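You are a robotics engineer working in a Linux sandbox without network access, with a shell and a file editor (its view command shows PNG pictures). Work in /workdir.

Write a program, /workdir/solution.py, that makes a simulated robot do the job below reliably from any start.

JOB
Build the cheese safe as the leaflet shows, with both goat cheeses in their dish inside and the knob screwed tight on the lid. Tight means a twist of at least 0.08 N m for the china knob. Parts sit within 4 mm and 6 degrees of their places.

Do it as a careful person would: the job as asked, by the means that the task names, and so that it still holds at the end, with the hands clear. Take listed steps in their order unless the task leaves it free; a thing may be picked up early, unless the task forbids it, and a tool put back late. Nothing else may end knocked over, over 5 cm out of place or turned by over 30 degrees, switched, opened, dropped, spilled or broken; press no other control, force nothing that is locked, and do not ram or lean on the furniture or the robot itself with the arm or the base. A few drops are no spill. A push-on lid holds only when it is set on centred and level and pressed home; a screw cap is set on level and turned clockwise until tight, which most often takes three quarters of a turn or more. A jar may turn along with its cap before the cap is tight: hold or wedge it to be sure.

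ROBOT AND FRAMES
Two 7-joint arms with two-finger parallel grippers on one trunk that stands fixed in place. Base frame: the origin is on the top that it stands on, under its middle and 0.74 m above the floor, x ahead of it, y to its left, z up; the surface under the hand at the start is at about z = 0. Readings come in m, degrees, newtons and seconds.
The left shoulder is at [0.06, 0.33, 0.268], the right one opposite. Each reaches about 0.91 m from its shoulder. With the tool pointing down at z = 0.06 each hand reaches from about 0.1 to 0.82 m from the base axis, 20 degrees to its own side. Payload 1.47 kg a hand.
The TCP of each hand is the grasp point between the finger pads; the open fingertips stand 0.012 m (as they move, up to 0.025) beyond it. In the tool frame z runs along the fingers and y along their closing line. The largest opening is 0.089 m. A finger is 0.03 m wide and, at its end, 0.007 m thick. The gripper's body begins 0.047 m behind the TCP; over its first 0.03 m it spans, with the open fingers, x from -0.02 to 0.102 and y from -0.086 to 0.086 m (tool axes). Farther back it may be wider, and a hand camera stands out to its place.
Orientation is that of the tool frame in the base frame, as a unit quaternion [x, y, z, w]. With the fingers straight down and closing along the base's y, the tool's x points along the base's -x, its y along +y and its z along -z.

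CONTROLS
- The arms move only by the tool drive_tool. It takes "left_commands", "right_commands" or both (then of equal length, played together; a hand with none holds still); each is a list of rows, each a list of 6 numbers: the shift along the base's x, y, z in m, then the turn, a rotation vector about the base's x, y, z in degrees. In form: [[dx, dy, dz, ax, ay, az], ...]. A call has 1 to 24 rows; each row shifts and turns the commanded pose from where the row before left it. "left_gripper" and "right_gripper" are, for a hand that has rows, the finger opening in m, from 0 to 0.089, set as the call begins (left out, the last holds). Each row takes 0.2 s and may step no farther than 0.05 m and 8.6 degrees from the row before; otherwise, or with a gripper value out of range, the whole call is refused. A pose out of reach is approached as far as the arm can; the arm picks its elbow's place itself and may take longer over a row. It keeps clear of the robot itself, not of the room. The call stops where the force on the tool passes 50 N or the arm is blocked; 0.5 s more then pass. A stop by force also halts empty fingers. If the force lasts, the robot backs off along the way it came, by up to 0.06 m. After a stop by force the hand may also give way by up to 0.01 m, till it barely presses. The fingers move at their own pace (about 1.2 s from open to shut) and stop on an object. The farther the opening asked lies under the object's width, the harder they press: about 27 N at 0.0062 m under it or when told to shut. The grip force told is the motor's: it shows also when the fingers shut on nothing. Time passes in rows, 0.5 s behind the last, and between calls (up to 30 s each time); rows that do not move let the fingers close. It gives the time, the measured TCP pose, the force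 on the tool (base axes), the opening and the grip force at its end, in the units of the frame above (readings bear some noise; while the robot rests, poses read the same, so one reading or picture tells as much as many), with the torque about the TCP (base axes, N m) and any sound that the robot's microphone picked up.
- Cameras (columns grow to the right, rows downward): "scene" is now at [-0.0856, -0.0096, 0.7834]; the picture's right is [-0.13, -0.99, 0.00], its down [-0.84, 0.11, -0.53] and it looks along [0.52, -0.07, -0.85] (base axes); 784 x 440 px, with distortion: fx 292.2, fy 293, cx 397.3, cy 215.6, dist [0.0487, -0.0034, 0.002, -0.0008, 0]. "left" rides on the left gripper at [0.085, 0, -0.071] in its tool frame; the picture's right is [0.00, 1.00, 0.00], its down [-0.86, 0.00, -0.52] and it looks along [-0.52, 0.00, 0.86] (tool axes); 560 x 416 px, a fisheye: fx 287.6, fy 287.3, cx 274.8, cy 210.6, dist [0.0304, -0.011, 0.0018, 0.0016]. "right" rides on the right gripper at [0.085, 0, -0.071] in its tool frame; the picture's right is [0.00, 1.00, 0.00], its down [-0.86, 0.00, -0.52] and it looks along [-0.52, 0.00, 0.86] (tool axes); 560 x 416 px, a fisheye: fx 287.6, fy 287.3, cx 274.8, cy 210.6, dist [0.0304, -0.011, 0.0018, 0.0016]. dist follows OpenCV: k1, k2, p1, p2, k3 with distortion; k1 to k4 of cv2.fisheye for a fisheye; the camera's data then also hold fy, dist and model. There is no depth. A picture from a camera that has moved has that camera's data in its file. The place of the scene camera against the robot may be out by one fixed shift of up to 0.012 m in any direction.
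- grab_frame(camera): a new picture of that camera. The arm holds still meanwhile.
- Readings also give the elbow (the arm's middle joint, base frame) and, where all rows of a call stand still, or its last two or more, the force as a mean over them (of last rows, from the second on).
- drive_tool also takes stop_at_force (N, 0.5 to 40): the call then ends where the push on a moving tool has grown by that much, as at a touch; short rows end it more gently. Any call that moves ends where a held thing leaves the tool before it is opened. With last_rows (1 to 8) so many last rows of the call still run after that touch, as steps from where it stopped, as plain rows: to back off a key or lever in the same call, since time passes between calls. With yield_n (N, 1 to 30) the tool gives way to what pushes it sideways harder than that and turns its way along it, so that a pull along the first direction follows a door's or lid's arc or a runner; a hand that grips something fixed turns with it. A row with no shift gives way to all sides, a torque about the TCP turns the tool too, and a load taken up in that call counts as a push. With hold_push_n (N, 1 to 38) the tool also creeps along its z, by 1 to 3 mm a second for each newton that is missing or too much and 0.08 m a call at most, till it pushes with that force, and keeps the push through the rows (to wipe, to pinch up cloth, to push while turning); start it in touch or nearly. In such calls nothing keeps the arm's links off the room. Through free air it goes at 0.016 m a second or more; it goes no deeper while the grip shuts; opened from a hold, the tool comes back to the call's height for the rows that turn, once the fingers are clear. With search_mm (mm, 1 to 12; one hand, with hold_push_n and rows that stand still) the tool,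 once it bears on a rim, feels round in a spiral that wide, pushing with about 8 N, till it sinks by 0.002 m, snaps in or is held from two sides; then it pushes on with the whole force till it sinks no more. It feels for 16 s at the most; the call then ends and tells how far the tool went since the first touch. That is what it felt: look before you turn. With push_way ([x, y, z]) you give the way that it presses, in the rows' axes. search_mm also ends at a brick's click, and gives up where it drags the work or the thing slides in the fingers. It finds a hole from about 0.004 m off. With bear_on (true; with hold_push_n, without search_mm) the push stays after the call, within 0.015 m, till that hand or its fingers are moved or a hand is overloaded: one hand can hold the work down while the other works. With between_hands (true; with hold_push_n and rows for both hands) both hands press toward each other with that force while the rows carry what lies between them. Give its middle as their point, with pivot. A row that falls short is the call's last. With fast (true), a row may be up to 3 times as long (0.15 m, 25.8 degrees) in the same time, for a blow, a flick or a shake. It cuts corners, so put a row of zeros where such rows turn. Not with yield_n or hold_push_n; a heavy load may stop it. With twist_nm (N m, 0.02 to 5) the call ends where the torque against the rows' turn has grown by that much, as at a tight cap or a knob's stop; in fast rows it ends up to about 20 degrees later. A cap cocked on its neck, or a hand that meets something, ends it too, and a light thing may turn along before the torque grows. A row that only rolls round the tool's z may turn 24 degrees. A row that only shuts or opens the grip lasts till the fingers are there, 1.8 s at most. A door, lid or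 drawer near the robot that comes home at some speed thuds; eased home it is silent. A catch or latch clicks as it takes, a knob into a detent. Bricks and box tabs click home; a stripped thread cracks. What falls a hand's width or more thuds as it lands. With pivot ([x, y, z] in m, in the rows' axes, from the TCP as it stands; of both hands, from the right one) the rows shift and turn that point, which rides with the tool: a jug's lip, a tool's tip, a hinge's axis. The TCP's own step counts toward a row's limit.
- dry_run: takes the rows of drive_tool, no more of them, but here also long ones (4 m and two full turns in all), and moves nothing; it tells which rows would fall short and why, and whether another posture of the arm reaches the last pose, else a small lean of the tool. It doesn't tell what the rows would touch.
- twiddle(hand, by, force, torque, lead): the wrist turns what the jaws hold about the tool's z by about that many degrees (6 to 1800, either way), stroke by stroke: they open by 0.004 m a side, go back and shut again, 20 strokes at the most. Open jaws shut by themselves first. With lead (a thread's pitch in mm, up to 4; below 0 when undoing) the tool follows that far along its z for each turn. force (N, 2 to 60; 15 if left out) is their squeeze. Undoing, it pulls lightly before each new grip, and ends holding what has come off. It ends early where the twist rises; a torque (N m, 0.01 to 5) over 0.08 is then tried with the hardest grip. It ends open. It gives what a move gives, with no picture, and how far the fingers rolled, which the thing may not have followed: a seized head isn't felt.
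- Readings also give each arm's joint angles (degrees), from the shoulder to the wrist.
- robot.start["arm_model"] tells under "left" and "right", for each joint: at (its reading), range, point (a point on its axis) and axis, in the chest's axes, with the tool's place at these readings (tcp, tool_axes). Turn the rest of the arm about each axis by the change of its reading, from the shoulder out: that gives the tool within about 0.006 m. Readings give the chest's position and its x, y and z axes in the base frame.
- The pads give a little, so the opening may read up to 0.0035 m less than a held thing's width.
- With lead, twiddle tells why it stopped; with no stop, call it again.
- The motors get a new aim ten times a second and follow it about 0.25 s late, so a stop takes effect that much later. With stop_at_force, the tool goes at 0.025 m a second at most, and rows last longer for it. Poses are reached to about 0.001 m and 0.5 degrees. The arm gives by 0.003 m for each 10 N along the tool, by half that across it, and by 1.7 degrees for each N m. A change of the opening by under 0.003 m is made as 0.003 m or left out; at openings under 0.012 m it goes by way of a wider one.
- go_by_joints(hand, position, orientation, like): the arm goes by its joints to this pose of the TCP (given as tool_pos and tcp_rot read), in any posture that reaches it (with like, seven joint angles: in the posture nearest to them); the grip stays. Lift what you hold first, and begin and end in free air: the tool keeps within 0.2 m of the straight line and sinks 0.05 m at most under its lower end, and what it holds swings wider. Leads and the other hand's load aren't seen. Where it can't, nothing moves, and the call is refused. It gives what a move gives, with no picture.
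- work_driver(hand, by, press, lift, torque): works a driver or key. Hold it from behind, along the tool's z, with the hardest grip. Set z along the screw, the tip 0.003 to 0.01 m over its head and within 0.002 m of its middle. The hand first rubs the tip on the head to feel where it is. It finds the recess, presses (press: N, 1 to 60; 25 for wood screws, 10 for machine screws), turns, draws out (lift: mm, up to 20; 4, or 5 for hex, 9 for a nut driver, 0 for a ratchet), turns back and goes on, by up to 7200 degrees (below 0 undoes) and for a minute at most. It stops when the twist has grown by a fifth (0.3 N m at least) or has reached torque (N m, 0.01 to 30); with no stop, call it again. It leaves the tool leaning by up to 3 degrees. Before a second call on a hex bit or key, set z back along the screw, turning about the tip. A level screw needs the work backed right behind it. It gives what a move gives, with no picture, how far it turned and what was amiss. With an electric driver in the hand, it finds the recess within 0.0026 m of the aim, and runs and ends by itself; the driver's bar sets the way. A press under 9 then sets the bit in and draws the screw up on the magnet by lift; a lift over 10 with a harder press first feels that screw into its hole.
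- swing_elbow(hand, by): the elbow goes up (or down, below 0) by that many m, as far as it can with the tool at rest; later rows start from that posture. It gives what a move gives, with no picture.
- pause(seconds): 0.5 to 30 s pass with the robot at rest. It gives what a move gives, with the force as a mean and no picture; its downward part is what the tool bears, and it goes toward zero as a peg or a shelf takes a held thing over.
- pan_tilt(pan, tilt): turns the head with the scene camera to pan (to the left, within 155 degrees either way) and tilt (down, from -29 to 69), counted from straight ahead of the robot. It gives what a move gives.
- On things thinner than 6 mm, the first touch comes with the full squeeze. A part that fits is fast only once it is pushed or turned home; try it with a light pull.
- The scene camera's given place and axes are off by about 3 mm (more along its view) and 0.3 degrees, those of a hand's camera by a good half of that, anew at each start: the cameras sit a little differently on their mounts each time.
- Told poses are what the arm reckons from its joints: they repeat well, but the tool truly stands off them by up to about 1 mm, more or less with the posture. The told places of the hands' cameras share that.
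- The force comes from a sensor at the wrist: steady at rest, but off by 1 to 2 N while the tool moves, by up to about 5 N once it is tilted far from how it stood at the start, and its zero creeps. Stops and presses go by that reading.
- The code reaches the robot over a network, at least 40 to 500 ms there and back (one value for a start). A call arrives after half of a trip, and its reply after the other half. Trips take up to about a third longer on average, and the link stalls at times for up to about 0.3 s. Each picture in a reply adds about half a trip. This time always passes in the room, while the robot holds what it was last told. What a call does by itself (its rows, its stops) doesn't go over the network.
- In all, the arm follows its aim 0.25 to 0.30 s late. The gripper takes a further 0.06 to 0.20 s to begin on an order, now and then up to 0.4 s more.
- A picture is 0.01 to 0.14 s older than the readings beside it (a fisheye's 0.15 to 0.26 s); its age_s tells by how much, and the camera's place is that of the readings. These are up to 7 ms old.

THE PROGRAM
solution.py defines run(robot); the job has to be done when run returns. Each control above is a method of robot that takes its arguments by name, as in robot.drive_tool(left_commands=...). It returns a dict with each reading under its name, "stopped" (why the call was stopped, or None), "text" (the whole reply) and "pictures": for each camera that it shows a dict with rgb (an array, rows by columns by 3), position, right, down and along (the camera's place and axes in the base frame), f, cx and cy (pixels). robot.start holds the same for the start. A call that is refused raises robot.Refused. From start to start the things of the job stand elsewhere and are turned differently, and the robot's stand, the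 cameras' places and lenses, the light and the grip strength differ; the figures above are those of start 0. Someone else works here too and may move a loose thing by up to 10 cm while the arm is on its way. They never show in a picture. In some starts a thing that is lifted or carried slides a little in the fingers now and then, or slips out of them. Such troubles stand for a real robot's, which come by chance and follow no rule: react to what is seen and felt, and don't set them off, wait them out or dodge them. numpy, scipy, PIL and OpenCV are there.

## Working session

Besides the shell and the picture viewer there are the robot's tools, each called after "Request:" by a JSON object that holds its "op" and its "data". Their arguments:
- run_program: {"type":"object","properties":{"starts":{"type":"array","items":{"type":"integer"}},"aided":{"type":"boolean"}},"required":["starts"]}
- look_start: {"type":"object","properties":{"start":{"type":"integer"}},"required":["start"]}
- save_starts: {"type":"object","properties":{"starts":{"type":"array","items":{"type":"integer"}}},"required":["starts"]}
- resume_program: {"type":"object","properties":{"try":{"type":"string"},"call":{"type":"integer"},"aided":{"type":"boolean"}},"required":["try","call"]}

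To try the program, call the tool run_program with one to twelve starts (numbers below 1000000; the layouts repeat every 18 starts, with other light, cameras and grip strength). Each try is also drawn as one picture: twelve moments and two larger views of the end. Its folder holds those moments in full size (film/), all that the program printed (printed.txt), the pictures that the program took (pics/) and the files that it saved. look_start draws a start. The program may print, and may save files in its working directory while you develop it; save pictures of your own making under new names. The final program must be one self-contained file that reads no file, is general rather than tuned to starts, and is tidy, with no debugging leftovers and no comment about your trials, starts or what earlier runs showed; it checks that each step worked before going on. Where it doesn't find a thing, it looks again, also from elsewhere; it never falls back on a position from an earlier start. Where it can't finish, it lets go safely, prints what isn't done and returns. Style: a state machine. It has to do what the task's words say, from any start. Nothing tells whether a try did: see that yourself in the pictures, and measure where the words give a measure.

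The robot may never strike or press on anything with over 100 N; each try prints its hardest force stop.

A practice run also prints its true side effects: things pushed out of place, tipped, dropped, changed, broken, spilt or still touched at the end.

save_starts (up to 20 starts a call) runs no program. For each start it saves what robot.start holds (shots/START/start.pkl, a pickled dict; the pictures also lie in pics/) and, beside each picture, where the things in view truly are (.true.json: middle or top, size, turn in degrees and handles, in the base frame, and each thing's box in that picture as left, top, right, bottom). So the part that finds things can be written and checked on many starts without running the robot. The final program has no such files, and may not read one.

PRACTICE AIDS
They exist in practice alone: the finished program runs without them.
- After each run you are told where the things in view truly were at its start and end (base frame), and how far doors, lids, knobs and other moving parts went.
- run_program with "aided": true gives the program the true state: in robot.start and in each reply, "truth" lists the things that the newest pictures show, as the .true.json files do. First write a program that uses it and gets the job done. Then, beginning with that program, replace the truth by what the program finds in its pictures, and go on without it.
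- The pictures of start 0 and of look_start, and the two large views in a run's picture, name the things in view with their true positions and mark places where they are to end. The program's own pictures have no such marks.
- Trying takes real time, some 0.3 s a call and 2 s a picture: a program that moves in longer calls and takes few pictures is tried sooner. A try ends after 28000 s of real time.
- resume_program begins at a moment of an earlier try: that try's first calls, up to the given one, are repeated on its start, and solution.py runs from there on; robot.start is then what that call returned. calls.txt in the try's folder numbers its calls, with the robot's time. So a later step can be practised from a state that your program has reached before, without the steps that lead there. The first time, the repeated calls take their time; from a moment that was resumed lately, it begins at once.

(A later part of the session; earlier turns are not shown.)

```bash
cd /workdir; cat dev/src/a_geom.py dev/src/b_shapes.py
```

```text
"""Builds the cheese safe: dish, cheeses, posts, long panels, short panels, lid and knob.

The hand cameras find each part by its edges. A state machine takes the parts to their places in
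the leaflet's order and checks each move by sight and by touch before it goes on.
"""
import copy
from contextlib import suppress
from dataclasses import dataclass, field, replace
from enum import Enum, auto
from heapq import heapify, heappop, heappush
from itertools import chain, count as counter, islice, product

import cv2
import numpy as np
from scipy.ndimage import gaussian_filter, map_coordinates, maximum_filter1d
from scipy.spatial.transform import Rotation

MM = 1e-3
UP = np.array([0.0, 0.0, 1.0])


class Trouble(Exception):
    """Something did not go as it should."""


class OutOfReach(Trouble):
    """An arm cannot get to a pose."""


class Slipped(Trouble):
    """Something that both fingers touched has left them."""


# ---------------------------------------------------------------- poses (4 x 4 matrices) and boxes

def unit(v):
    return v / (np.linalg.norm(v, axis=-1, keepdims=True) + 1e-12)


def frame(position=(0, 0, 0), rotation=np.eye(3)):
    pose = np.eye(4)
    pose[:3, :3], pose[:3, 3] = rotation, position
    return pose


def shift(x=0.0, y=0.0, z=0.0):
    return frame((x, y, z))


def turn(x=0.0, y=0.0, z=0.0):
    """A turn by a rotation vector in degrees."""
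    return frame(rotation=cv2.Rodrigues(np.radians([x, y, z]))[0])


def nudge(step):
    """A small move, given in mm and degrees."""
    return shift(*np.multiply(step[:3], MM)) @ turn(*step[3:])


def inverse(pose):
    return frame(-pose[:3, :3].T @ pose[:3, 3], pose[:3, :3].T)


def apply(pose, points):
    return points @ pose[:3, :3].T + pose[:3, 3]


def difference(start, end):
    """Shift (m) and rotation vector (degrees) that lead from one pose to another, in base axes."""
    rotation = Rotation.from_matrix(end[:3, :3] @ start[:3, :3].T)
    return np.r_[end[:3, 3] - start[:3, 3], rotation.as_rotvec(degrees=True)]


def moved(pose, step):
    return frame(pose[:3, 3] + step[:3], turn(*step[3:])[:3, :3] @ pose[:3, :3])


def apart(first, second):
    """Distance (m) and angle (degrees) between two poses."""
    step = difference(first, second)
    return np.linalg.norm(step[:3]), np.linalg.norm(step[3:])


def near(first, second, millimetres, degrees):
    distance, angle = apart(first, second)
    return distance < millimetres * MM and angle < degrees


def heading(pose):
    return np.degrees(np.arctan2(pose[1, 0], pose[0, 0]))


def tilt(pose):
    return np.degrees(np.arccos(np.clip(pose[2, 2], -1, 1)))


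def askew(pose):
    """How many degrees a pose is from resting on a face."""
    return np.degrees(np.arccos(min(np.abs(pose[2, :3]).max(), 1)))


def box(middle, size):
    """A box as its pose and half sizes, from its middle and size in mm."""
    return shift(*np.multiply(middle, MM)), np.multiply(size, MM / 2)


def placed(pose, boxes, margin=0.0):
    return [(pose @ own, half + margin) for own, half in boxes]


def corners(boxes):
    signs = np.array(list(product((-1, 1), repeat=3)))
    return np.vstack([apply(pose, signs * half) for pose, half in boxes])


def gaps(first, second):
    """For each pair of boxes their distance along a separating axis; less than 0 if they cut into each other."""
    (a, half_a), (b, half_b) = (map(np.array, zip(*boxes)) for boxes in (first, second))
    i, j = np.indices((len(a), len(b))).reshape(2, -1)
    axes_a, axes_b = a[i, :3, :3].transpose(0, 2, 1), b[j, :3, :3].transpose(0, 2, 1)
    across = unit(np.cross(axes_a[:, :, None], axes_b[:, None]).reshape(-1, 9, 3))
    axes = np.concatenate([axes_a, axes_b, across], 1)
    spans = (np.abs(axes @ (b[j, :3, 3:] - a[i, :3, 3:]))
             - np.abs(axes @ a[i, :3, :3]) @ half_a[i, :, None]
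             - np.abs(axes @ b[j, :3, :3]) @ half_b[j, :, None])
    return np.where(np.linalg.norm(axes, axis=2) > 0.999, spans[..., 0], -np.inf).max(1)


def gap(first, second):
    return gaps(first, second).min() if first and second else np.inf


def hidden(eye, points, boxes):
    """Which points lie behind one of the boxes, as seen from the eye."""
    behind = np.zeros(len(points), bool)
    for pose, half in boxes:
        start = (eye - pose[:3, 3]) @ pose[:3, :3]
        rays = (points - eye) @ pose[:3, :3] + 1e-12
        low, high = (-half - start) / rays, (half - start) / rays
        enter, leave = np.minimum(low, high).max(1), np.maximum(low, high).min(1)
        behind |= (enter < leave) & (enter < 1) & (leave > 0)
    return behind


# ---------------------------------------------------------------- shapes (measures in mm)

def rectangle(length, width, x=0, y=0):
    return np.array([(-1, -1), (1, -1), (1, 1), (-1, 1)]) * (length / 2, width / 2) + (x, y)


def circle(radius, x=0, count=48):
    angles = np.linspace(0, 2 * np.pi, count, endpoint=False)
    return np.c_[x + radius * np.cos(angles), radius * np.sin(angles)]


def loop(outline, z):
    points = np.c_[outline, np.full(len(outline), z)]
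    return list(zip(points, np.roll(points, -1, 0)))


def uprights(outline, low, high):
    return [(np.r_[point, low], np.r_[point, high]) for point in outline]


def prism(outline, low, high):
    return loop(outline, low) + loop(outline, high) + uprights(outline, low, high)


class Angular:
    """A thing that shows fixed edges. Points are spaced along them, with at least so many on each."""

    def __init__(self, edges, boxes, spacing, least=1, solids=None):
        points, tangents = [], []
        for start, end in edges:
            count = max(least, int(np.linalg.norm(end - start) / spacing) - 1)
            points += list(np.linspace(start, end, count + 2)[1:-1] * MM)
            tangents += [unit(end - start)] * count
        self.points, self.tangents, self.boxes = np.array(points), np.array(tangents), boxes
        self.hull, self.solids = corners(boxes), solids or boxes

    def outline(self, pose, picture):
        """Points on the edges that face the camera, with their directions, in the thing's frame."""
        own = placed(pose, self.solids, -0.05 * MM)
        seen = ~hidden(picture.eye, apply(pose, self.points), own)
        return self.points[seen], self.tangents[seen]


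class Round:
    """A turned thing, made of convex pieces that are given as (radius, height) pairs."""

    def __init__(self, pieces, boxes):
        self.pieces = [np.vstack([np.c_[circle(radius), np.full(48, z)] for radius, z in piece]) * MM
                       for piece in pieces]
        self.boxes, self.hull = boxes, np.vstack(self.pieces)

    def outline(self, pose, picture):
        """Points on the silhouette, with their directions, in the thing's frame."""
        flat = [picture.project(apply(pose, piece)).astype(np.float32) for piece in self.pieces]
        hulls = [cv2.convexHull(pixels, returnPoints=False)[:, 0] for pixels in flat]
        points, tangents = [], []
        for k, (piece, hull) in enumerate(zip(self.pieces, hulls)):
            ring = piece[np.r_[hull, hull[0]]]
            length = np.r_[0, np.cumsum(np.linalg.norm(np.diff(ring, axis=0), axis=1))]
            even = np.linspace(0, length[-1], 60, endpoint=False)
            ring = np.stack([np.interp(even, length, values) for values in ring.T], 1)
            others = [flat[n][hulls[n]] for n in range(len(flat)) if n != k]
            free = [all(cv2.pointPolygonTest(other, tuple(pixel), False) < 0 for other in others)
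                    for pixel in picture.project(apply(pose, ring))]
            points.append(ring[free])
            tangents.append(unit(np.roll(ring, -1, 0) - np.roll(ring, 1, 0))[free])
        return np.vstack(points), np.vstack(tangents)


def drum(diameter, low, high):
    """Boxes that together come close to a cylinder."""
    plank = [box((0, 0, (low + high) / 2), (diameter, 0.41 * diameter, high - low))]
    return [placed(turn(z=angle), plank)[0] for angle in (0, 45, 90, 135)]


def board_shape():
    return Angular(loop(rectangle(310, 260), 10), [box((0, 0, 5), (310, 260, 10))], 6)


def base_shape():
    edges = loop(rectangle(196, 156), 26) + loop(rectangle(119, 59), 26)
    for x, y in MORTISES:
        edges += loop(rectangle(21, 21, x, y), 26)
    return Angular(edges, [box((0, 0, 13), (196, 156, 26))], 3)


def dish_shape():
    edges = prism(rectangle(116, 56), 0, 16) + loop(circle(25, -28), 16) + loop(circle(25, 28), 16)
    return Angular(edges, [box((0, 0, 8), (116, 56, 16))], 3)


def cheese_shape():
    upper = [(21.3, 29.5), (20.7, 31.8), (19.1, 33.4), (16.8, 34)]
    return Round([upper + [(22, 17)] + [(radius, 34 - z) for radius, z in upper]], drum(44, 0, 34))


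def knob_shape():
    head, neck = [(9.7, 13.5), (15, 18), (15, 28), (14, 30), (12, 31)], [(9.7, 0), (9.7, 13.5)]
    return Round([head, neck], drum(30, 16, 31) + drum(19, 0, 16))


def post_shape():
    """A square post with grooves along its +x and +y faces."""
    section = np.array([(-10, -10), (10, -10), (10, -3.5), (5, -3.5), (5, 3.5), (10, 3.5),
                        (10, 10), (3.5, 10), (3.5, 5), (-3.5, 5), (-3.5, 10), (-10, 10)])
    edges = loop(section, 0) + loop(section, 115) + uprights(section[np.abs(section).max(1) == 10], 0, 115)
    pieces = ((-2.5, -2.5, 15, 15), (0, -6.75, 20, 6.5), (-6.75, 0, 6.5, 20), (6.75, 6.75, 6.5, 6.5))
    solids = [box((x, y, 57.5), (length, width, 115)) for x, y, length, width in pieces]
    return Angular(edges, [box((0, 0, 57.5), (20, 20, 115))], 6, 4, solids)


def panel_shape(length):
    """A frame with gauze in it; its bevels make it look a little thinner than it is."""
    window = [(np.r_[x0, y, z0], np.r_[x1, y, z1]) for y in (-2.75, 2.75)
              for (x0, z0, _), (x1, z1, _) in loop(rectangle(length - 26, 69, 0, 47.5), 0)]
    return Angular(prism(rectangle(length, 5.5), 0, 95) + window, [box((0, 0, 47.5), (length, 5.5, 95))], 7, 6)


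def lid_shape():
    """The lid, from the underside of its plug up; the stud stands on top."""
    boxes = [box((0, 0, 12), (188, 148, 8)), box((0, 0, 4), (142, 102, 8)), box((0, 0, 22), (6, 6, 12))]
    return Angular(loop(rectangle(188, 148), 16), boxes, 3)


def fingers_shape():
    """The outline of the wide open fingers as their own camera sees it, in the tool's frame."""
    lines = np.array([((14, 48, 10.5), (14, 50.5, 10.5)), ((14, 52.65, 9), (14, 52.65, -2)),
                      ((11, 44.1, 9), (-11, 44.1, 9)), ((-14, 44.1, 7), (-14, 44.1, -10))])
    return Angular([*lines, *lines * (1, -1, 1)], body_boxes(0)[:1], 100, 8)


def fingertip(opening):
    """How far the fingertips stand beyond the TCP at this opening, in m."""
    return np.sqrt(0.055 ** 2 - (opening / 2 - 0.009) ** 2) - 0.030


def finger_boxes(opening):
    tip, inner = fingertip(opening) / MM, opening / 2 / MM
    parts = ((30, inner, inner + 7, 0, 19), (30, inner, inner + 13, 18, 45), (36, max(inner - 6, 6), inner + 38, 42, 68))
    return [box((0, side * (near + far) / 2, tip - (front + back) / 2), (width, far - near, back - front))
            for side in (-1, 1) for width, near, far, front, back in parts]


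def body_boxes(opening):
    """Palm, camera, the gripper's body and the wrist, in the tool's frame."""
    return [box((0, 0, -62), (44, max(opening / MM + 84, 112), 30)), box((62, 0, -85), (84, 50, 76)),
            box((0, 0, -125), (84, 130, 100)), box((0, 0, -235), (100, 100, 120))]


def hand_boxes(opening):
    return finger_boxes(opening) + body_boxes(opening)


# What holds a panel, a post and the lid on their boards, as it stands on the table.
CLIP = [box((0, y, 20), (60, 4, 20)) for y in (-5.5, 5.5)]
SOCKET = [placed(turn(z=angle), [box((12.3, 0, 15.5), (3.4, 28, 11))])[0] for angle in (0, 90, 180, 270)]
RAILS = [box((x, 0, 16), (10, 100, 12)) for x in (-45, 45)]

WIDE_OPEN = 88.8
MORTISES = [(-75, -55), (75, -55), (75, 55), (-75, 55)]
DOWN = turn(y=180)
STANDING, OVERTURNED = np.eye(4), turn(x=180)
LYING, ON_END = turn(x=90), shift(z=47.5 * MM) @ turn(y=90) @ shift(z=-47.5 * MM)
```

```bash
cd /workdir; cat dev/src/c_vision.py
```

```text
# ---------------------------------------------------------------- seeing

class Picture:
    """A hand camera's fisheye picture, with the tool's pose and the camera's mount on it."""

    def __init__(self, data, tool, mount, opening):
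        self.rgb = np.asarray(data["rgb"], np.float32)
        self.logarithm = np.log(cv2.GaussianBlur(self.rgb, (0, 0), 0.7) + 25)
        self.focal, self.middle = np.array([data["f"], data["fy"]]), np.array([data["cx"], data["cy"]])
        self.lens = [*data["dist"][::-1], 1]
        rows, columns = np.indices(self.rgb.shape[:2])
        inside = np.hypot(columns - self.middle[0], rows - self.middle[1]) < 1.04 * self.focal[0]
        inside &= rows - self.middle[1] < np.where(abs(columns - self.middle[0]) < 14, 0.645, 0.57) * self.focal[1]
        self.field = np.pad(np.uint8(inside[6:-6, 6:-6]), 6)
        self.tool, self.opening, self.pads = tool, opening, placed(tool, finger_boxes(opening)[::3], -0.3 * MM)
        self.set_mount(mount)

    def set_mount(self, mount):
        """Notes where the camera sits, and which part of its field the fingers leave clear."""
        self.mount, self.clear = mount, self.field.copy()
        self.set_pose(self.tool @ mount)
        for finger in placed(self.tool, finger_boxes(self.opening), 1.5 * MM):
            shadow = cv2.convexHull(self.project(corners([finger])).astype(np.int32))
            cv2.fillConvexPoly(self.clear, shadow, 0)

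    def set_pose(self, pose):
        self.pose, self.eye = pose, pose[:3, 3]

    def from_pose(self, pose):
        other = copy.copy(self)
        other.set_pose(pose)
        return other

    def remounted(self, mount):
        other = copy.copy(self)
        other.set_mount(mount)
        return other

    def in_hand(self):
        """The picture for a look at what the fingers hold: that lies before them, not behind."""
        other = copy.copy(self)
        other.clear = self.field
        return other

    def project(self, points):
        local = (points - self.eye) @ self.pose[:3, :3]
        radius = np.hypot(local[..., 0], local[..., 1]) + 1e-12
        angle = np.minimum(np.arctan2(radius, local[..., 2]), 1.5)
        bent = angle * np.polyval(self.lens, angle * angle)
        return local[..., :2] * (bent / radius)[..., None] * self.focal + self.middle

    def shows(self, pixels):
        return sample(self.clear, pixels, cv2.INTER_NEAREST) > 0

    def edges(self, shape, pose, blinds):
        """The shape's visible edge points and directions, in its own frame."""
        points, tangents = shape.outline(pose, self)
        if not len(points):
            return points, tangents
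        world = apply(pose, points)
        seen = self.shows(self.project(world)[None])[0] & ~hidden(self.eye, world, blinds)
        return points[seen], tangents[seen]

    def across(self, pose, points, tangents):
        """Where edge points fall in the picture, and the direction across the edge there."""
        pixels = self.project(apply(pose, points))
        along = unit(self.project(apply(pose, points + tangents * MM)) - pixels)
        return pixels, along[:, ::-1] * (1, -1)


def sample(image, pixels, interpolation=cv2.INTER_LINEAR):
    return cv2.remap(image, pixels.astype(np.float32), None, interpolation)


def trace(picture, shape, pose, blinds, reach):
    """Seeks each edge point within some pixels across its edge: points, pixels, normals, weights."""
    points, tangents = picture.edges(shape, pose, blinds)
    if not len(points):
        return points, np.zeros((0, 2)), np.zeros((0, 2)), np.zeros(0)
    pixels, normals = picture.across(pose, points, tangents)
    steps = np.arange(-reach - 1, reach + 1.1, 0.5)
    lines = pixels[:, None] + steps[:, None] * normals[:, None]
    along = (normals[:, ::-1] * (1, -1))[:, None]
    profile = sum(sample(picture.rgb, lines + k * along, cv2.INTER_CUBIC) for k in (-1, 0, 1)) / 3
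    slope = np.linalg.norm(profile[:, 2:] - profile[:, :-2], axis=2)
    before, middle, after, steps = slope[:, :-2], slope[:, 1:-1], slope[:, 2:], steps[2:-2]
    merit = ((middle >= before) & (middle >= after)) * np.sqrt(middle) * np.exp(-0.5 * (steps / reach) ** 2)
    best = np.arange(len(points)), merit.argmax(1)
    bend = before[best] - 2 * middle[best] + after[best] - 1e-6
    offsets = steps[best[1]] + 0.25 * np.clip((before[best] - after[best]) / bend, -1, 1)
    weights = (merit[best] > 0) * np.clip(middle[best] / 20, 0, 1) ** 2
    return points, pixels + offsets[:, None] * normals, normals, weights


def agreement(shape, pose, pictures, blinds=(), ways=None):
    """The share of the shape's visible edge that the pictures show at this pose; None if it is hidden.

    Half of it is for the edges that lie across one way (the worst of those given, else of the thing's
    axes), so that the ends of a thing count as much as its long sides.
    """
    scores, shares = [], []
    for picture in pictures:
        points, pixels, normals, weights = trace(picture, shape, pose, blinds, 3)
        points = apply(pose, points)
        meant = picture.project(points)
        scores += list(weights * np.exp(-(((meant - pixels) * normals).sum(1) / 0.8) ** 2))
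        shares.append([(unit(picture.project(points + way * MM) - meant) * normals).sum(1) ** 2 + 1e-9
                       for way in ways or pose[:3, :3].T])
    if len(scores) < 25:
        return None
    return (np.mean(scores) + min(np.average(scores, weights=share) for share in np.hstack(shares))) / 2


def fit(shape, pose, pictures, doubt, blinds=(), about=None, reaches=(5, 3, 2, 1.5), mount_doubt=()):
    """Moves a pose till the shape's edges lie on those in the pictures.

    The doubts (mm and degrees, in the thing's axes or those of about) say how far off the pose may be.
    With mount_doubt (in the tool's axes) the camera's mount is fitted too, and is given with the pose.
    """
    about = pose if about is None else about
    doubt, own = np.r_[doubt, mount_doubt] + 1e-4, inverse(about) @ pose
    change = np.zeros(len(doubt))

    def state(change):
        views = [p.from_pose(p.tool @ nudge(change[6:]) @ p.mount) if mount_doubt else p for p in pictures]
        return about @ nudge(change[:6]) @ own, views

    def misses(change, traces):
        now, views = state(change)
        return np.concatenate([((view.project(apply(now, points)) - pixels) * normals).sum(1)
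                               for view, (points, pixels, normals, _) in zip(views, traces)])

    for reach in reaches:
        now, views = state(change)
        traces = [trace(view, shape, now, blinds, reach) for view in views]
        strength = np.concatenate([found[3] for found in traces])
        miss = misses(change, traces)
        slopes = np.stack([misses(change + step, traces) - miss for step in 0.01 * np.eye(len(doubt))], 1) / 0.01
        step = np.zeros(len(doubt))
        for power in (0.5, 1, 1):
            weights = strength / (1 + ((miss + slopes @ step) / (0.25 * reach)) ** 2) ** power
            normal = slopes.T @ (slopes * weights[:, None]) + np.diag(doubt ** -2)
            step = -np.linalg.solve(normal, slopes.T @ (weights * miss) + change / doubt ** 2)
        change += step
    pose = state(change)[0]
    return (pose, nudge(change[6:]) @ pictures[0].mount) if mount_doubt else pose


def fit_edge_on(shape, pose, picture):
    """Moves a held panel in its own plane till its corners and joints lie on marks in the picture."""
    image, end = cv2.blur(picture.logarithm, (5, 1)), shape.hull[:, 0].max() / MM
    before, after = np.roll(image, 2, 0) - image, np.roll(image, -2, 0) - image
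    steps = np.linalg.norm(cv2.Sobel(image, -1, 0, 1), axis=2)
    lines = 2 * (np.minimum(abs(before), abs(after)) * (before * after > 0)).sum(2)
    steps, lines = (marks / (maximum_filter1d(marks, 5, 0) + 0.25) for marks in (steps, lines))
    green = image @ np.float32([-1, 2, -1])
    green = cv2.blur(np.clip((green - np.median(green) - 0.06) / 0.12, 0, 1), (1, 5))
    over, under = np.roll(green, 5, 0), np.roll(green, -5, 0)
    inner = 0.5 + 0.5 * np.minimum(over, under)
    maps = {"near end": steps * np.maximum(under - over, 0), "far end": steps * np.maximum(over - under, 0),
            "corner": 0.6 * maximum_filter1d(steps * inner, 5, 0), "joint": lines * inner}

    spots = [(side * along, 0, height) for along in (end, end - 13) for side in (-1, 1) for height in (0, 95)]
    spots, joints = apply(pose, np.array(spots) * MM), np.arange(8) >= 4
    seen = ~hidden(picture.eye, spots, placed(pose, shape.boxes, -0.05 * MM))
    rows = picture.project(spots[seen])[:, 1]
    x, z, pitch = np.meshgrid(np.arange(-6, 6.1, 0.25), np.arange(-8, 26, 0.5), np.arange(-12, 12.1, 0.25))
    cos, sin = np.cos(np.radians(pitch)), np.sin(np.radians(pitch))
    merit = -0.15 * np.sqrt(np.abs(x) / 2 + np.abs(z) / 5 + np.abs(pitch) / 2)
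    for (a, b, c), row, joint in zip(apply(inverse(picture.tool), spots[seen]), rows, joints[seen]):
        name = "joint" if joint else "near end" if row == rows.min() else "far end" if row == rows.max() else "corner"
        local = np.stack([a * cos + c * sin + x * MM, np.full(x.shape, b), c * cos - a * sin + z * MM], -1)
        pixels = picture.project(apply(picture.tool, local)).reshape(len(x), -1, 2)
        merit += sample(maps[name] * picture.clear, pixels).reshape(x.shape)
    best = np.unravel_index(merit.argmax(), merit.shape)
    return picture.tool @ nudge((x[best], 0, z[best], 0, pitch[best], 0)) @ inverse(picture.tool) @ pose


def fit_held(shape, pose, picture, roll):
    """Finds a held thing that may have slid or turned in the fingers; roll is the doubt about its turn."""
    pictures, fits = [picture.in_hand()], [(0.2, pose)]
    for slide in (0, -3, 3, 6, 9, 12, 15, 18, 21, 24, 27):
        guess = shift(z=-slide * MM) @ pose
        for doubt, reaches in (((0.1, 0.5, 1.5, 0, 0, 0), (5, 3)), ((1, 0.5, 1, 0.3, 1, roll), (5, 3, 2, 1.5))):
            guess = fit(shape, guess, pictures, doubt, picture.pads, picture.tool, reaches)
        score = agreement(shape, guess, pictures, picture.pads, [UP]) or 0
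        fits.append((score - 0.02 * min(apart(pose, guess)[0] / MM, 3), guess))
    return max(fits, key=lambda entry: entry[0])[1]


def notches(pose, pictures, blinds):
    """For each side of a standing post, how unlike the plain middle of its top the spot of a groove looks."""
    spots = np.array([(x, y, 115) for x in (6.5, 8) for y in (-2, 0, 2)] + [(0, 0, 115)]) * MM
    points = np.array([apply(pose @ turn(z=angle), spots) for angle in (0, 90, 180, 270)])
    contrasts = [np.zeros(4)]
    for picture in pictures:
        pixels = picture.project(points)
        if picture.shows(pixels).all() and not hidden(picture.eye, points.reshape(-1, 3), blinds).any():
            colours = sample(picture.logarithm, pixels)
            contrasts.append(np.tanh(2 * np.linalg.norm(colours[:, :-1] - colours[:, -1:], axis=2)).mean(1))
    return np.sum(contrasts, 0) / max(len(contrasts) - 1, 1)


class Overview:
    """The edges of several pictures, laid over each other on level planes."""

    CELL, DIRECTIONS = 2 * MM, 12
    XS, YS = np.arange(-0.04, 0.70, CELL), np.arange(-0.66, 0.62, CELL)

    def __init__(self, pictures):
        self.pictures, self.planes = pictures, {}

    def plane(self, height):
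        """One map of edge strength for each direction across an edge."""
        level = round(height / 0.004)
        if level not in self.planes:
            grid = np.stack(np.broadcast_arrays(self.XS[:, None], self.YS, level * 0.004), -1)
            angles = np.linspace(0, np.pi, self.DIRECTIONS, endpoint=False)
            total, views = np.zeros((self.DIRECTIONS, *grid.shape[:2]), np.float32), 0.1
            for picture in self.pictures:
                pixels = picture.project(grid)
                flat = sample(picture.logarithm, pixels)
                dx, dy = cv2.Sobel(flat, -1, 0, 1, scale=0.25), cv2.Sobel(flat, -1, 1, 0, scale=0.25)
                xx, xy, yy = (np.einsum("ijk,ijk->ij", a, b) for a, b in ((dx, dx), (dx, dy), (dy, dy)))
                weight = np.float32(picture.shows(pixels) * unit(picture.eye - grid)[..., 2] ** 4)
                weight *= weight > 0.15
                strength = (xx + yy) / (xx + yy + 0.12 ** 2)
                for k, angle in enumerate(np.float32(2 * angles)):
                    match = ((xx - yy) * np.cos(angle) + 2 * xy * np.sin(angle)) / (xx + yy + 1e-9)
                    total[k] += weight * cv2.dilate(strength * np.maximum(match, 0) ** 3, np.ones((3, 3)))
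                views = views + weight
            self.planes[level] = np.float16(total / views)
        return np.float32(self.planes[level])

    def guesses(self, shape, rest, period, count):
        """The likeliest poses of a thing that rests like this, turned about the vertical."""
        above = self.pictures[0].from_pose(shift(z=0.5) @ DOWN)
        points, tangents = shape.outline(rest, above)
        points, tangents = apply(rest, points), tangents @ rest[:3, :3].T
        top = np.flatnonzero(points[:, 2] > points[:, 2].max() - 4 * MM)
        top = top[np.linspace(0, len(top) - 1, min(len(top), 48)).astype(int)]
        points, tangents = points[top], tangents[top]
        size = np.hypot(points[:, 0], points[:, 1]).max() / self.CELL
        border, maps = int(size) + 2, self.plane(points[:, 2].mean())
        rows, columns = maps.shape[1:]
        maps = np.pad(maps, ((0, 0), (border, border), (border, border)))
        best, best_yaw = np.zeros((rows, columns), np.float32), np.zeros((rows, columns))
        for yaw in np.linspace(0, period, int(np.radians(period) * size / 2) + 1, endpoint=False):
            cells = np.round(apply(turn(z=yaw), points)[:, :2] / self.CELL).astype(int) + border
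            angles = np.arctan2(tangents[:, 1], tangents[:, 0]) + np.radians(yaw + 90)
            score = np.zeros((rows, columns), np.float32)
            for (i, j), k in zip(cells, np.round(angles / np.pi * self.DIRECTIONS).astype(int)):
                score += maps[k % self.DIRECTIONS, i:i + rows, j:j + columns]
            np.copyto(best_yaw, yaw, where=score > best)
            np.maximum(best, score, out=best)
        poses = []
        for _ in range(count):
            i, j = np.unravel_index(best.argmax(), best.shape)
            poses.append(shift(self.XS[i], self.YS[j]) @ turn(z=best_yaw[i, j]) @ rest)
            cv2.circle(best, (int(j), int(i)), 8, 0, -1)
        return poses


def frame_points(panel):
    """Points along the middle of a panel's four bars."""
    bars = loop(rectangle(np.ptp(panel.hull[:, 0]) / MM - 13, 82, 0, 47.5), 0)
    return np.vstack([np.linspace(start, end, 10, endpoint=False) for start, end in bars])[:, (0, 2, 1)] * MM


def green_guesses(panel, pictures, known, count):
    """The likeliest poses of a panel in any attitude, going by the green that the known ones do not explain."""
    cell, origin, size = 5 * MM, np.array([-0.04, -0.62, -0.01]), (150, 250, 44)
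    grid = np.float32(origin) + cell * np.indices(size, np.float32).reshape(3, size[0], -1).transpose(1, 2, 0)
    votes = np.zeros(grid.shape[:2], np.float32)
    for picture in pictures:
        red, green, blue = picture.logarithm.transpose(2, 0, 1)
        evidence = np.clip(np.minimum(green - (red + blue) / 2, green - red + 0.1) / 0.08 - 0.8, -0.5, 1)
        for shape, pose in known:
            outline = picture.project(apply(pose, frame_points(shape))).astype(np.int32)
            cv2.polylines(evidence, [outline], True, 0, int(2 + 4.4 / np.linalg.norm(pose[:3, 3] - picture.eye)))
        evidence = cv2.blur(evidence * picture.clear, (3, 3))
        votes += np.vstack([sample(evidence, picture.project(part)) for part in np.split(grid, 10)])
    votes = gaussian_filter(np.maximum(votes, 0).reshape(size), 0.7)

    def merits(rotations, positions):
        spots = (points @ rotations.as_matrix().transpose(0, 2, 1) + positions[:, None] - origin) / cell
        return np.sqrt(map_coordinates(votes, spots.transpose(2, 0, 1), order=1)).mean(1)

    chance, points = np.random.default_rng(0), frame_points(panel)
    middle, points = points.mean(0), points - points.mean(0)
    rotations = Rotation.from_quat(chance.normal(size=(30000, 4)))
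    positions = (chance.choice(grid.reshape(-1, 3)[np.argsort(votes, None)[-500:]], len(rotations))
                 - rotations.apply(chance.choice(points, len(rotations))))
    best = np.argsort(-merits(rotations, positions))[:600]
    quaternions, positions, scores = rotations[best].as_quat(), positions[best], np.zeros(len(best))
    for spread in np.geomspace(10 * MM, 0.5 * MM, 200):
        turned = Rotation.from_rotvec(chance.normal(0, spread / 0.05, positions.shape)) * Rotation.from_quat(quaternions)
        shifted = chance.normal(positions, spread)
        better = (trial := merits(turned, shifted)) > scores
        quaternions[better], positions[better], scores[better] = turned.as_quat()[better], shifted[better], trial[better]
    poses = []
    for k in np.argsort(-scores):
        if len(poses) < count and all(np.linalg.norm(positions[k] - apply(pose, middle)) > 4 * MM for pose in poses):
            poses.append(frame(positions[k], Rotation.from_quat(quaternions[k]).as_matrix()) @ shift(*-middle))
    return poses
```

```bash
cd /workdir; cat dev/src/d_world.py dev/src/e_search.py
```

```text
# ---------------------------------------------------------------- the parts and their places

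@dataclass(eq=False)
class Kind:
    """A kind of thing, and how it is held and put in. Measures are in mm and degrees."""
    name: str
    shape: object
    count: int
    period: int             # it looks the same after this turn about its axis; 0 if it is round
    rests: tuple            # how it may stand or lie, the usual way first
    flip: object = None     # a turn upside down that leaves it looking the same
    ways: int = 180         # the turn from one way of gripping it to the next
    pinch: float = 0        # where the pads bear, above its foot
    reach: float = 0        # how far the fingertips go beyond that
    width: float = 0        # its width between the pads
    closing: float = 0      # the opening to ask for to hold it
    depth: float = 0        # how far it sinks into its place
    play: float = 0         # how far it can shift in its place
    slack: float = 4        # how far off its place it may look, sitting there
    aslant: float = 180     # how far it, and the hand on it, may lean when it is taken to be put in
    holder: list = ()       # what holds it on its board

    def turns(self, pose):
        return [pose @ turn(z=angle) for angle in range(0, 360, self.period or 30)]

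    def flips(self, pose):
        return [pose] if self.flip is None else [pose, pose @ self.flip]

    def likeness(self, pose, other):
        """Of the poses that cannot be told from this one, the one that is turned most like the other."""
        poses = [turned for flipped in self.flips(pose) for turned in self.turns(flipped)]
        if not self.period:
            poses = [flipped @ turn(z=heading(inverse(flipped) @ other)) for flipped in self.flips(pose)]
        return min(poses, key=lambda candidate: apart(candidate, other)[1])


BOARD = Kind("board", board_shape(), 2, 180, (STANDING,))
BASE = Kind("base", base_shape(), 1, 180, (STANDING,))
DISH = Kind("dish", dish_shape(), 1, 180, (STANDING,),
            pinch=11, reach=4, width=56, closing=50, depth=5, play=3)
CHEESE = Kind("cheese", cheese_shape(), 2, 0, (STANDING, turn(y=25), turn(y=90)), shift(z=34 * MM) @ OVERTURNED,
              ways=30, pinch=17, reach=7, width=44, closing=41.8, depth=7, play=6)
POST = Kind("post", post_shape(), 4, 360, (STANDING, turn(x=90), turn(x=-90)),
            shift(z=115 * MM) @ turn(z=90) @ OVERTURNED,
            ways=90, pinch=88, reach=12, width=20, closing=12, depth=20, play=1, slack=7, aslant=15, holder=SOCKET)
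LONG_PANEL, SHORT_PANEL = (
    Kind(name, panel_shape(length), 2, 180, (STANDING, ON_END), shift(z=95 * MM) @ OVERTURNED,
         pinch=83, reach=14, width=6, closing=0, depth=95, play=1, slack=5, aslant=15, holder=CLIP)
    for name, length in (("long panel", 138), ("short panel", 98)))
LID = Kind("lid", lid_shape(), 1, 180, (STANDING,),
           ways=30, pinch=23, reach=5, width=6, closing=0, depth=8, play=2, holder=RAILS)
KNOB = Kind("knob", knob_shape(), 1, 0, (STANDING, OVERTURNED, turn(y=75), turn(y=105)),
            ways=30, pinch=22, reach=8, width=30, closing=24, depth=4.7, play=3, aslant=0)

KINDS = (BOARD, BASE, LID, DISH, LONG_PANEL, SHORT_PANEL, POST, CHEESE, KNOB)
ON_TABLE, PANELS = (BOARD, BASE), (LONG_PANEL, SHORT_PANEL)
THREAD = 7.3 * MM           # the knob's place is where it sits on the stud; screwing takes it this far down


@dataclass
class Place:
    kind: Kind
    pose: np.ndarray        # in the base's frame
    supports: tuple = ()    # the places of the parts that hold it; none where the base does


# In the leaflet's order.
PLACES = ([Place(DISH, nudge((0, 0, 21, 0, 0, 0)))]
          + [Place(CHEESE, nudge((x, 0, 30, 0, 0, 0)), (0,)) for x in (-28, 28)]
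          + [Place(POST, nudge((x, y, 6, 0, 0, 90 * k))) for k, (x, y) in enumerate(MORTISES)]
          + [Place(LONG_PANEL, nudge((0, y, 26, 0, 0, 0)), posts) for y, posts in ((-55, (3, 4)), (55, (5, 6)))]
          + [Place(SHORT_PANEL, nudge((x, 0, 26, 0, 0, 90)), posts) for x, posts in ((-75, (3, 6)), (75, (4, 5)))]
          + [Place(LID, nudge((0, 0, 114, 0, 0, 0)), (3, 4, 5, 6)), Place(KNOB, shift(z=130 * MM + THREAD), (11,))])

SHOULDERS = {"left": np.array([0.06, 0.33]), "right": np.array([0.06, -0.33])}
TABLE = [box((300, 0, -50), (2000, 2000, 100))]
TRUNK = drum(100, 0, 400) + [column for x, y in SHOULDERS.values()
                             for column in placed(shift(x, y), drum(126, 0, 15) + drum(96, 0, 400))]


@dataclass(eq=False)
class Thing:
    kind: Kind
    pose: np.ndarray
    place: int = None       # its index in PLACES, once it sits there
    holders: tuple = ()     # the boxes of the empty holders on a board

    def boxes(self, margin=0.0):
        return placed(self.pose, [*self.kind.shape.boxes, *self.holders], margin)

    def middle(self):
        own = self.kind.shape.hull
        return apply(self.pose, (own.min(0) + own.max(0)) / 2)

    def heights(self):
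        return apply(self.pose, self.kind.shape.hull)[:, 2]


class World:
    """What is known of the things on the table."""

    def __init__(self):
        self.things, self.leaflet, self.far_side = [], [], []

    def without(self, thing):
        other = copy.copy(self)
        other.things = [known for known in self.things if known is not thing]
        return other

    def forget(self, thing):
        self.things = self.without(thing).things

    def all(self, kind):
        return [thing for thing in self.things if thing.kind is kind]

    def missing(self):
        return [kind for kind in KINDS if len(self.all(kind)) < kind.count]

    def at(self, place):
        return next((thing for thing in self.things if thing.place == place), None)

    def open_places(self, *kinds):
        return [k for k, place in enumerate(PLACES) if not self.at(k) and place.kind in (kinds or KINDS)]

    def supports(self, place):
        """The things that hold a part in this place."""
        things = [self.at(other) for other in PLACES[place].supports]
        return things if things and all(things) else self.all(BASE)

    def pose_of(self, place, height=0):
        """Where a place is, going by the things that hold a part there; posts count so many mm over its foot."""
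        things, pose = self.supports(place), PLACES[place].pose
        if things[0].kind is BASE:
            return things[0].pose @ pose
        if len(things) == 1:
            return things[0].pose @ inverse(PLACES[things[0].place].pose) @ pose
        seen, meant = self.posts_at(place, height)
        angle = np.angle(np.vdot(meant - meant.mean(), seen))
        origin = seen.mean() - meant.mean() * np.exp(1j * angle)
        return shift(origin.real, origin.imag) @ turn(z=np.degrees(angle)) @ pose

    def posts_at(self, place, height):
        """Where the posts round a place are and where the leaflet has them, as complex numbers; they may lean."""
        posts = self.supports(place)
        level = (PLACES[place].pose[2, 3] + height * MM - PLACES[posts[0].place].pose[2, 3]) * UP
        return (np.array([complex(*apply(post.pose, level)[:2]) for post in posts]),
                np.array([complex(*PLACES[post.place].pose[:2, 3]) for post in posts]))

    def assign(self, thing):
        """Notes in which place a thing sits, if in any."""
        kind, thing.place = thing.kind, None
        for place in self.open_places(kind):
            goal = self.pose_of(place, 0.7 * kind.depth)
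            pose = kind.likeness(thing.pose, goal)
            if near(shift(z=np.clip(goal[2, 3] - pose[2, 3], 0, THREAD * (kind is KNOB))) @ pose, goal, kind.slack, 6):
                thing.pose, thing.place = pose, place

    def levels(self, kind):
        """The heights at which a thing may rest, the usual two first."""
        if kind in ON_TABLE:
            return [0]
        tops = [thing.heights().max() for thing in self.all(BASE)]
        tops += [thing.pose[2, 3] + 16 * MM for thing in self.all(LID) if kind is KNOB]
        tops += [self.at(3).heights().max()] if self.at(3) and kind in (LID, *PANELS) else []
        return [22 * MM] * (kind is LID) + [10 * MM, 0] + tops

    def boxes(self, *without):
        return [own for thing in self.things if thing not in without for own in thing.boxes()]

    def obstacles(self, load=None):
        """What a hand with this load keeps off; it goes behind the boards only for a thing that has fallen there."""
        fallen_there = load is not None and load.place is None and gap(load.boxes(), self.far_side) < 0
        return self.boxes(load) + self.leaflet + ([] if fallen_there else self.far_side)

    def is_plausible(self, thing):
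        """Whether a newly seen thing sits in a place, or rests on something and cuts into nothing."""
        if thing.kind in ON_TABLE:
            return gap(thing.boxes(), self.boxes()) > -4 * MM
        if gap(thing.boxes(), self.leaflet) < -15 * MM:
            return False
        trial = copy.copy(thing)
        if self.all(BASE):
            self.assign(trial)
        contact = gap(thing.boxes(), self.boxes() + TABLE)
        flush = [other for other in self.things if other.kind in PANELS and gap(thing.boxes(), other.boxes()) < -2 * MM]
        return trial.place is not None or (-5 * MM < contact < (15 if thing.kind is LID else 4) * MM and not flush)

    def blinds(self, thing):
        """What may hide this thing's edges; a standing post has its foot in a holder or a mortise."""
        boxes = [own for other in self.things if other is not thing and other.kind not in (BOARD, BASE, DISH)
                 for own in other.boxes(0.5 * MM)]
        if thing.kind is POST and abs(thing.pose[2, 2]) > 0.98:
            boxes += placed(shift(*thing.middle() - 48 * MM * UP), [box((0, 0, 0), (36, 36, 26))])
        return boxes

    def move(self, thing, pose):
        """Notes a thing's new pose; the base takes along all that sits in it."""
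        if thing.kind is BASE:
            for other in self.things:
                if other.place is not None:
                    other.pose = pose @ inverse(thing.pose) @ other.pose
        thing.pose = pose

    def note_holder(self, thing):
        """A part that is taken off a board, standing, leaves its holder there."""
        footing = shift(*thing.middle()[:2]) @ turn(z=heading(thing.pose))
        for board in self.all(BOARD):
            if abs(thing.pose[2, 2]) > 0.999 and gap(placed(footing, thing.kind.holder), board.boxes()[:1]) < MM:
                board.holders += tuple(placed(inverse(board.pose) @ footing, thing.kind.holder))

    def fence(self):
        """Notes the table's far side, with other things on it, and the leaflet behind the lid's board."""
        if self.leaflet or BOARD in self.missing() or LID in self.missing():
            return
        board = min(self.all(BOARD), key=lambda thing: apart(thing.pose, self.all(LID)[0].pose)[0])
        edge = BOARD.likeness(board.pose, STANDING) @ shift(0.165)
        self.far_side = placed(edge, [box((150, 0, 35), (300, 1200, 70))])
        self.leaflet = placed(edge @ turn(y=15), [box((100, -70, 150), (200, 500, 300))])


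# ---------------------------------------------------------------- finding things

PLAINLY_SEEN = 0.43         # the agreement at which a thing is found without a wider search
SEEN = 0.33                 # the least at which it counts as found
STILL_THERE = 0.22          # the same for a thing that is known to be there
GONE = 0.16                 # under this a thing is plainly not there


def measure(world, thing, pictures, doubt=(4, 4, 1.5), lean=None, reaches=(5, 3, 2, 1.5)):
    """Fits a thing to the pictures; lean is the doubt about its lean. Gives its pose and agreement."""
    kind, blinds = thing.kind, world.blinds(thing)
    if kind is POST and thing.place is not None:
        return measure_lean(world, thing, pictures)
    if lean is None:
        lean = 3 * (askew(thing.pose) > 1)
    spin = 3 if kind.period or abs(thing.pose[2, 2]) < 0.999 else 0
    doubt = (*doubt[:2], max(doubt[2], lean / 2), lean, lean, spin)
    pose = fit(kind.shape, thing.pose, pictures, doubt, blinds, frame(thing.middle()), reaches)
    if kind is POST and tilt(pose) < 10:
        sides = notches(pose, pictures, blinds)
        pairs = sides + np.roll(sides, -1) + (0.3, 0, 0, 0)
        pose = pose @ turn(z=90 * pairs.argmax())
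    return pose, agreement(kind.shape, pose, pictures, blinds)


def measure_lean(world, post, pictures):
    """The same for a post that stands in its mortise, where it can only wobble."""
    upright, blinds, fits = world.pose_of(post.place), world.blinds(post), []
    for start in (frame(upright[:3, 3], post.pose[:3, :3]), upright):
        pose = fit(POST.shape, start, pictures, (0.5, 0.5, 0.3, 1.5, 1.5, 1.5), blinds, reaches=(8, 5, 3, 2, 1.5))
        score = agreement(POST.shape, pose, pictures, blinds)
        if score is None:
            return post.pose, None
        fits.append((pose, score * near(pose, upright, 3, 6.5)))
    return max(fits, key=lambda entry: entry[1])


def attitudes(thing):
    """Other ways in which a thing at this spot may stand, lie or lean, each with the doubt about its lean."""
    kind = thing.kind
    if kind.period:
        return [(thing.pose, 12)] * (kind not in ON_TABLE) + [(thing.pose @ ON_END, 0)] * (kind is SHORT_PANEL)
    found = []
    for rest in kind.rests:
        upright = abs(rest[2, 2]) > 0.999
        for bearing in range(0, 360, 360 if upright else 60):
            pose = turn(z=bearing) @ rest
            found.append((frame(thing.middle() - Thing(kind, pose).middle()) @ pose, 0 if upright else 12))
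    return found


def settle(world, thing, pictures):
    """Gives a thing the attitude that best explains the pictures, and tells its agreement."""
    kind, best, agreed = thing.kind, (-1, thing.pose), 0
    for pose, lean in [(thing.pose, 0)] + attitudes(thing):
        trial = Thing(kind, pose)
        for _ in range(2 if lean else 1):
            trial.pose, score = measure(world, trial, pictures, lean=lean)
        if score and world.is_plausible(trial):
            best = max(best, (score - 0.1 * (lean > 0), trial.pose), key=lambda entry: entry[0])
            agreed = max(agreed, score)
    thing.pose = best[1]
    if not kind.period and 1 < tilt(thing.pose) < 179:
        bearing = np.degrees(np.arctan2(thing.pose[1, 2], thing.pose[0, 2]))
        thing.pose = frame(thing.pose[:3, 3]) @ turn(z=bearing) @ turn(y=tilt(thing.pose))
    over = min((thing.heights().min() - level for level in world.levels(kind)), key=abs)
    if askew(thing.pose) < 0.1 and abs(over) < 4 * MM:
        thing.pose = shift(z=-over) @ thing.pose
        thing.pose = measure(world, thing, pictures, (2, 2, 0))[0]
    return agreed


def candidates(world, kind, overview, rests, levels):
    """Poses in which the pictures may show a thing of this kind that rests like this."""
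    solid, poses = world.boxes() + TABLE + world.leaflet, []
    for rest, level in product(rests, levels):
        rest = shift(z=level - Thing(kind, rest).heights().min()) @ rest
        poses += overview.guesses(kind.shape, rest, kind.period, 3 * kind.count + 6)
    return [pose for pose in poses if -12 * MM < gap(Thing(kind, pose).boxes(), solid) < 15 * MM]


def seek(world, kind, pictures, poses, least=SEEN):
    """Adds to the world the missing things of a kind that the pictures show near these poses."""
    fits, shortlist = [measure(world, Thing(kind, pose), pictures) for pose in poses], []
    for pose, _ in sorted(fits, key=lambda entry: -(entry[1] or 0) * (1 + world.is_plausible(Thing(kind, entry[0])))):
        if all(apart(pose, other.pose)[0] > 4 * MM for other in shortlist):
            shortlist.append(Thing(kind, pose))
    scores = [(settle(world, thing, pictures), thing) for thing in shortlist[:2 * kind.count + 3]]
    for score, thing in sorted(scores, key=lambda entry: -entry[0]):
        if score >= least and kind in world.missing() and world.is_plausible(thing):
            world.things.append(thing)


def find_base(pictures):
    """The base's pose, or None if the pictures do not show it."""
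    bare = World()
    seek(bare, BASE, pictures, candidates(bare, BASE, Overview(pictures), BASE.rests, (0,)))
    return bare.things[0].pose if bare.things else None


def take_stock(world, pictures):
    """Checks the known things against the pictures, and seeks those that have gone or are unknown."""
    for thing in [thing for kind in KINDS for thing in world.all(kind) if thing.place is None or kind is POST]:
        pose, score = measure(world, thing, pictures, (4, 4, 0))
        if score is None or score >= STILL_THERE:
            world.move(thing, thing.pose if score is None else pose)
        elif thing.kind is BASE and (pose := find_base(pictures)) is not None:
            world.move(thing, BASE.likeness(pose, thing.pose))
        elif thing.place is None and thing.kind is not BASE:
            world.forget(thing)
    overview = Overview(pictures)
    for kind in world.missing():
        poses = candidates(world, kind, overview, kind.rests[:1], world.levels(kind)[:2])
        seek(world, kind, pictures, poses, SEEN if kind in ON_TABLE else PLAINLY_SEEN)
        world.fence()
    for kind in [kind for kind in world.missing() if kind not in ON_TABLE and world.all(BASE)]:
        poses = candidates(world, kind, overview, kind.rests if kind.period else kind.rests[:1], world.levels(kind))
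        if kind in PANELS:
            known = [(thing.kind.shape, thing.pose) for thing in world.things if thing.kind in PANELS]
            poses += green_guesses(kind.shape, pictures, known, 4)
            poses = [pose @ shift(y=aside * MM) for pose in poses for aside in (-4, 0, 4)]
        seek(world, kind, pictures, poses + [world.pose_of(place) for place in world.open_places(kind)])


def mount_by_fingers(pictures):
    """Where a camera truly sits on its hand, going by where it shows the wide open fingers."""
    mount, fingers = pictures[0].mount, fingers_shape()
    views = [picture.in_hand().from_pose(mount) for picture in pictures]
    fits = [fit(fingers, nudge((*start, 0, 0, 0)), views, (2, 2, 2, 0, 0, 0))
            for start in product((-2, 2), (-1, 1), (-2, 2))]
    scores = [agreement(fingers, pose, views) or 0 for pose in fits]
    return inverse(fits[np.argmax(scores)]) @ mount if max(scores) > 0.5 else mount


def mount_by_base(base, pictures):
    """How a camera is truly turned on its hand, going by views of the base from several sides."""
    pose, mount = fit(BASE.shape, base, pictures, (5, 5, 0, 0, 0, 2), reaches=(8, 5, 3, 2, 1.5, 1.5),
                      mount_doubt=(0.3,) * 6)
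    score = agreement(BASE.shape, pose, [picture.remounted(mount) for picture in pictures]) or 0
    return mount if score >= SEEN and near(mount, pictures[0].mount, 4, 1.2) else pictures[0].mount
```

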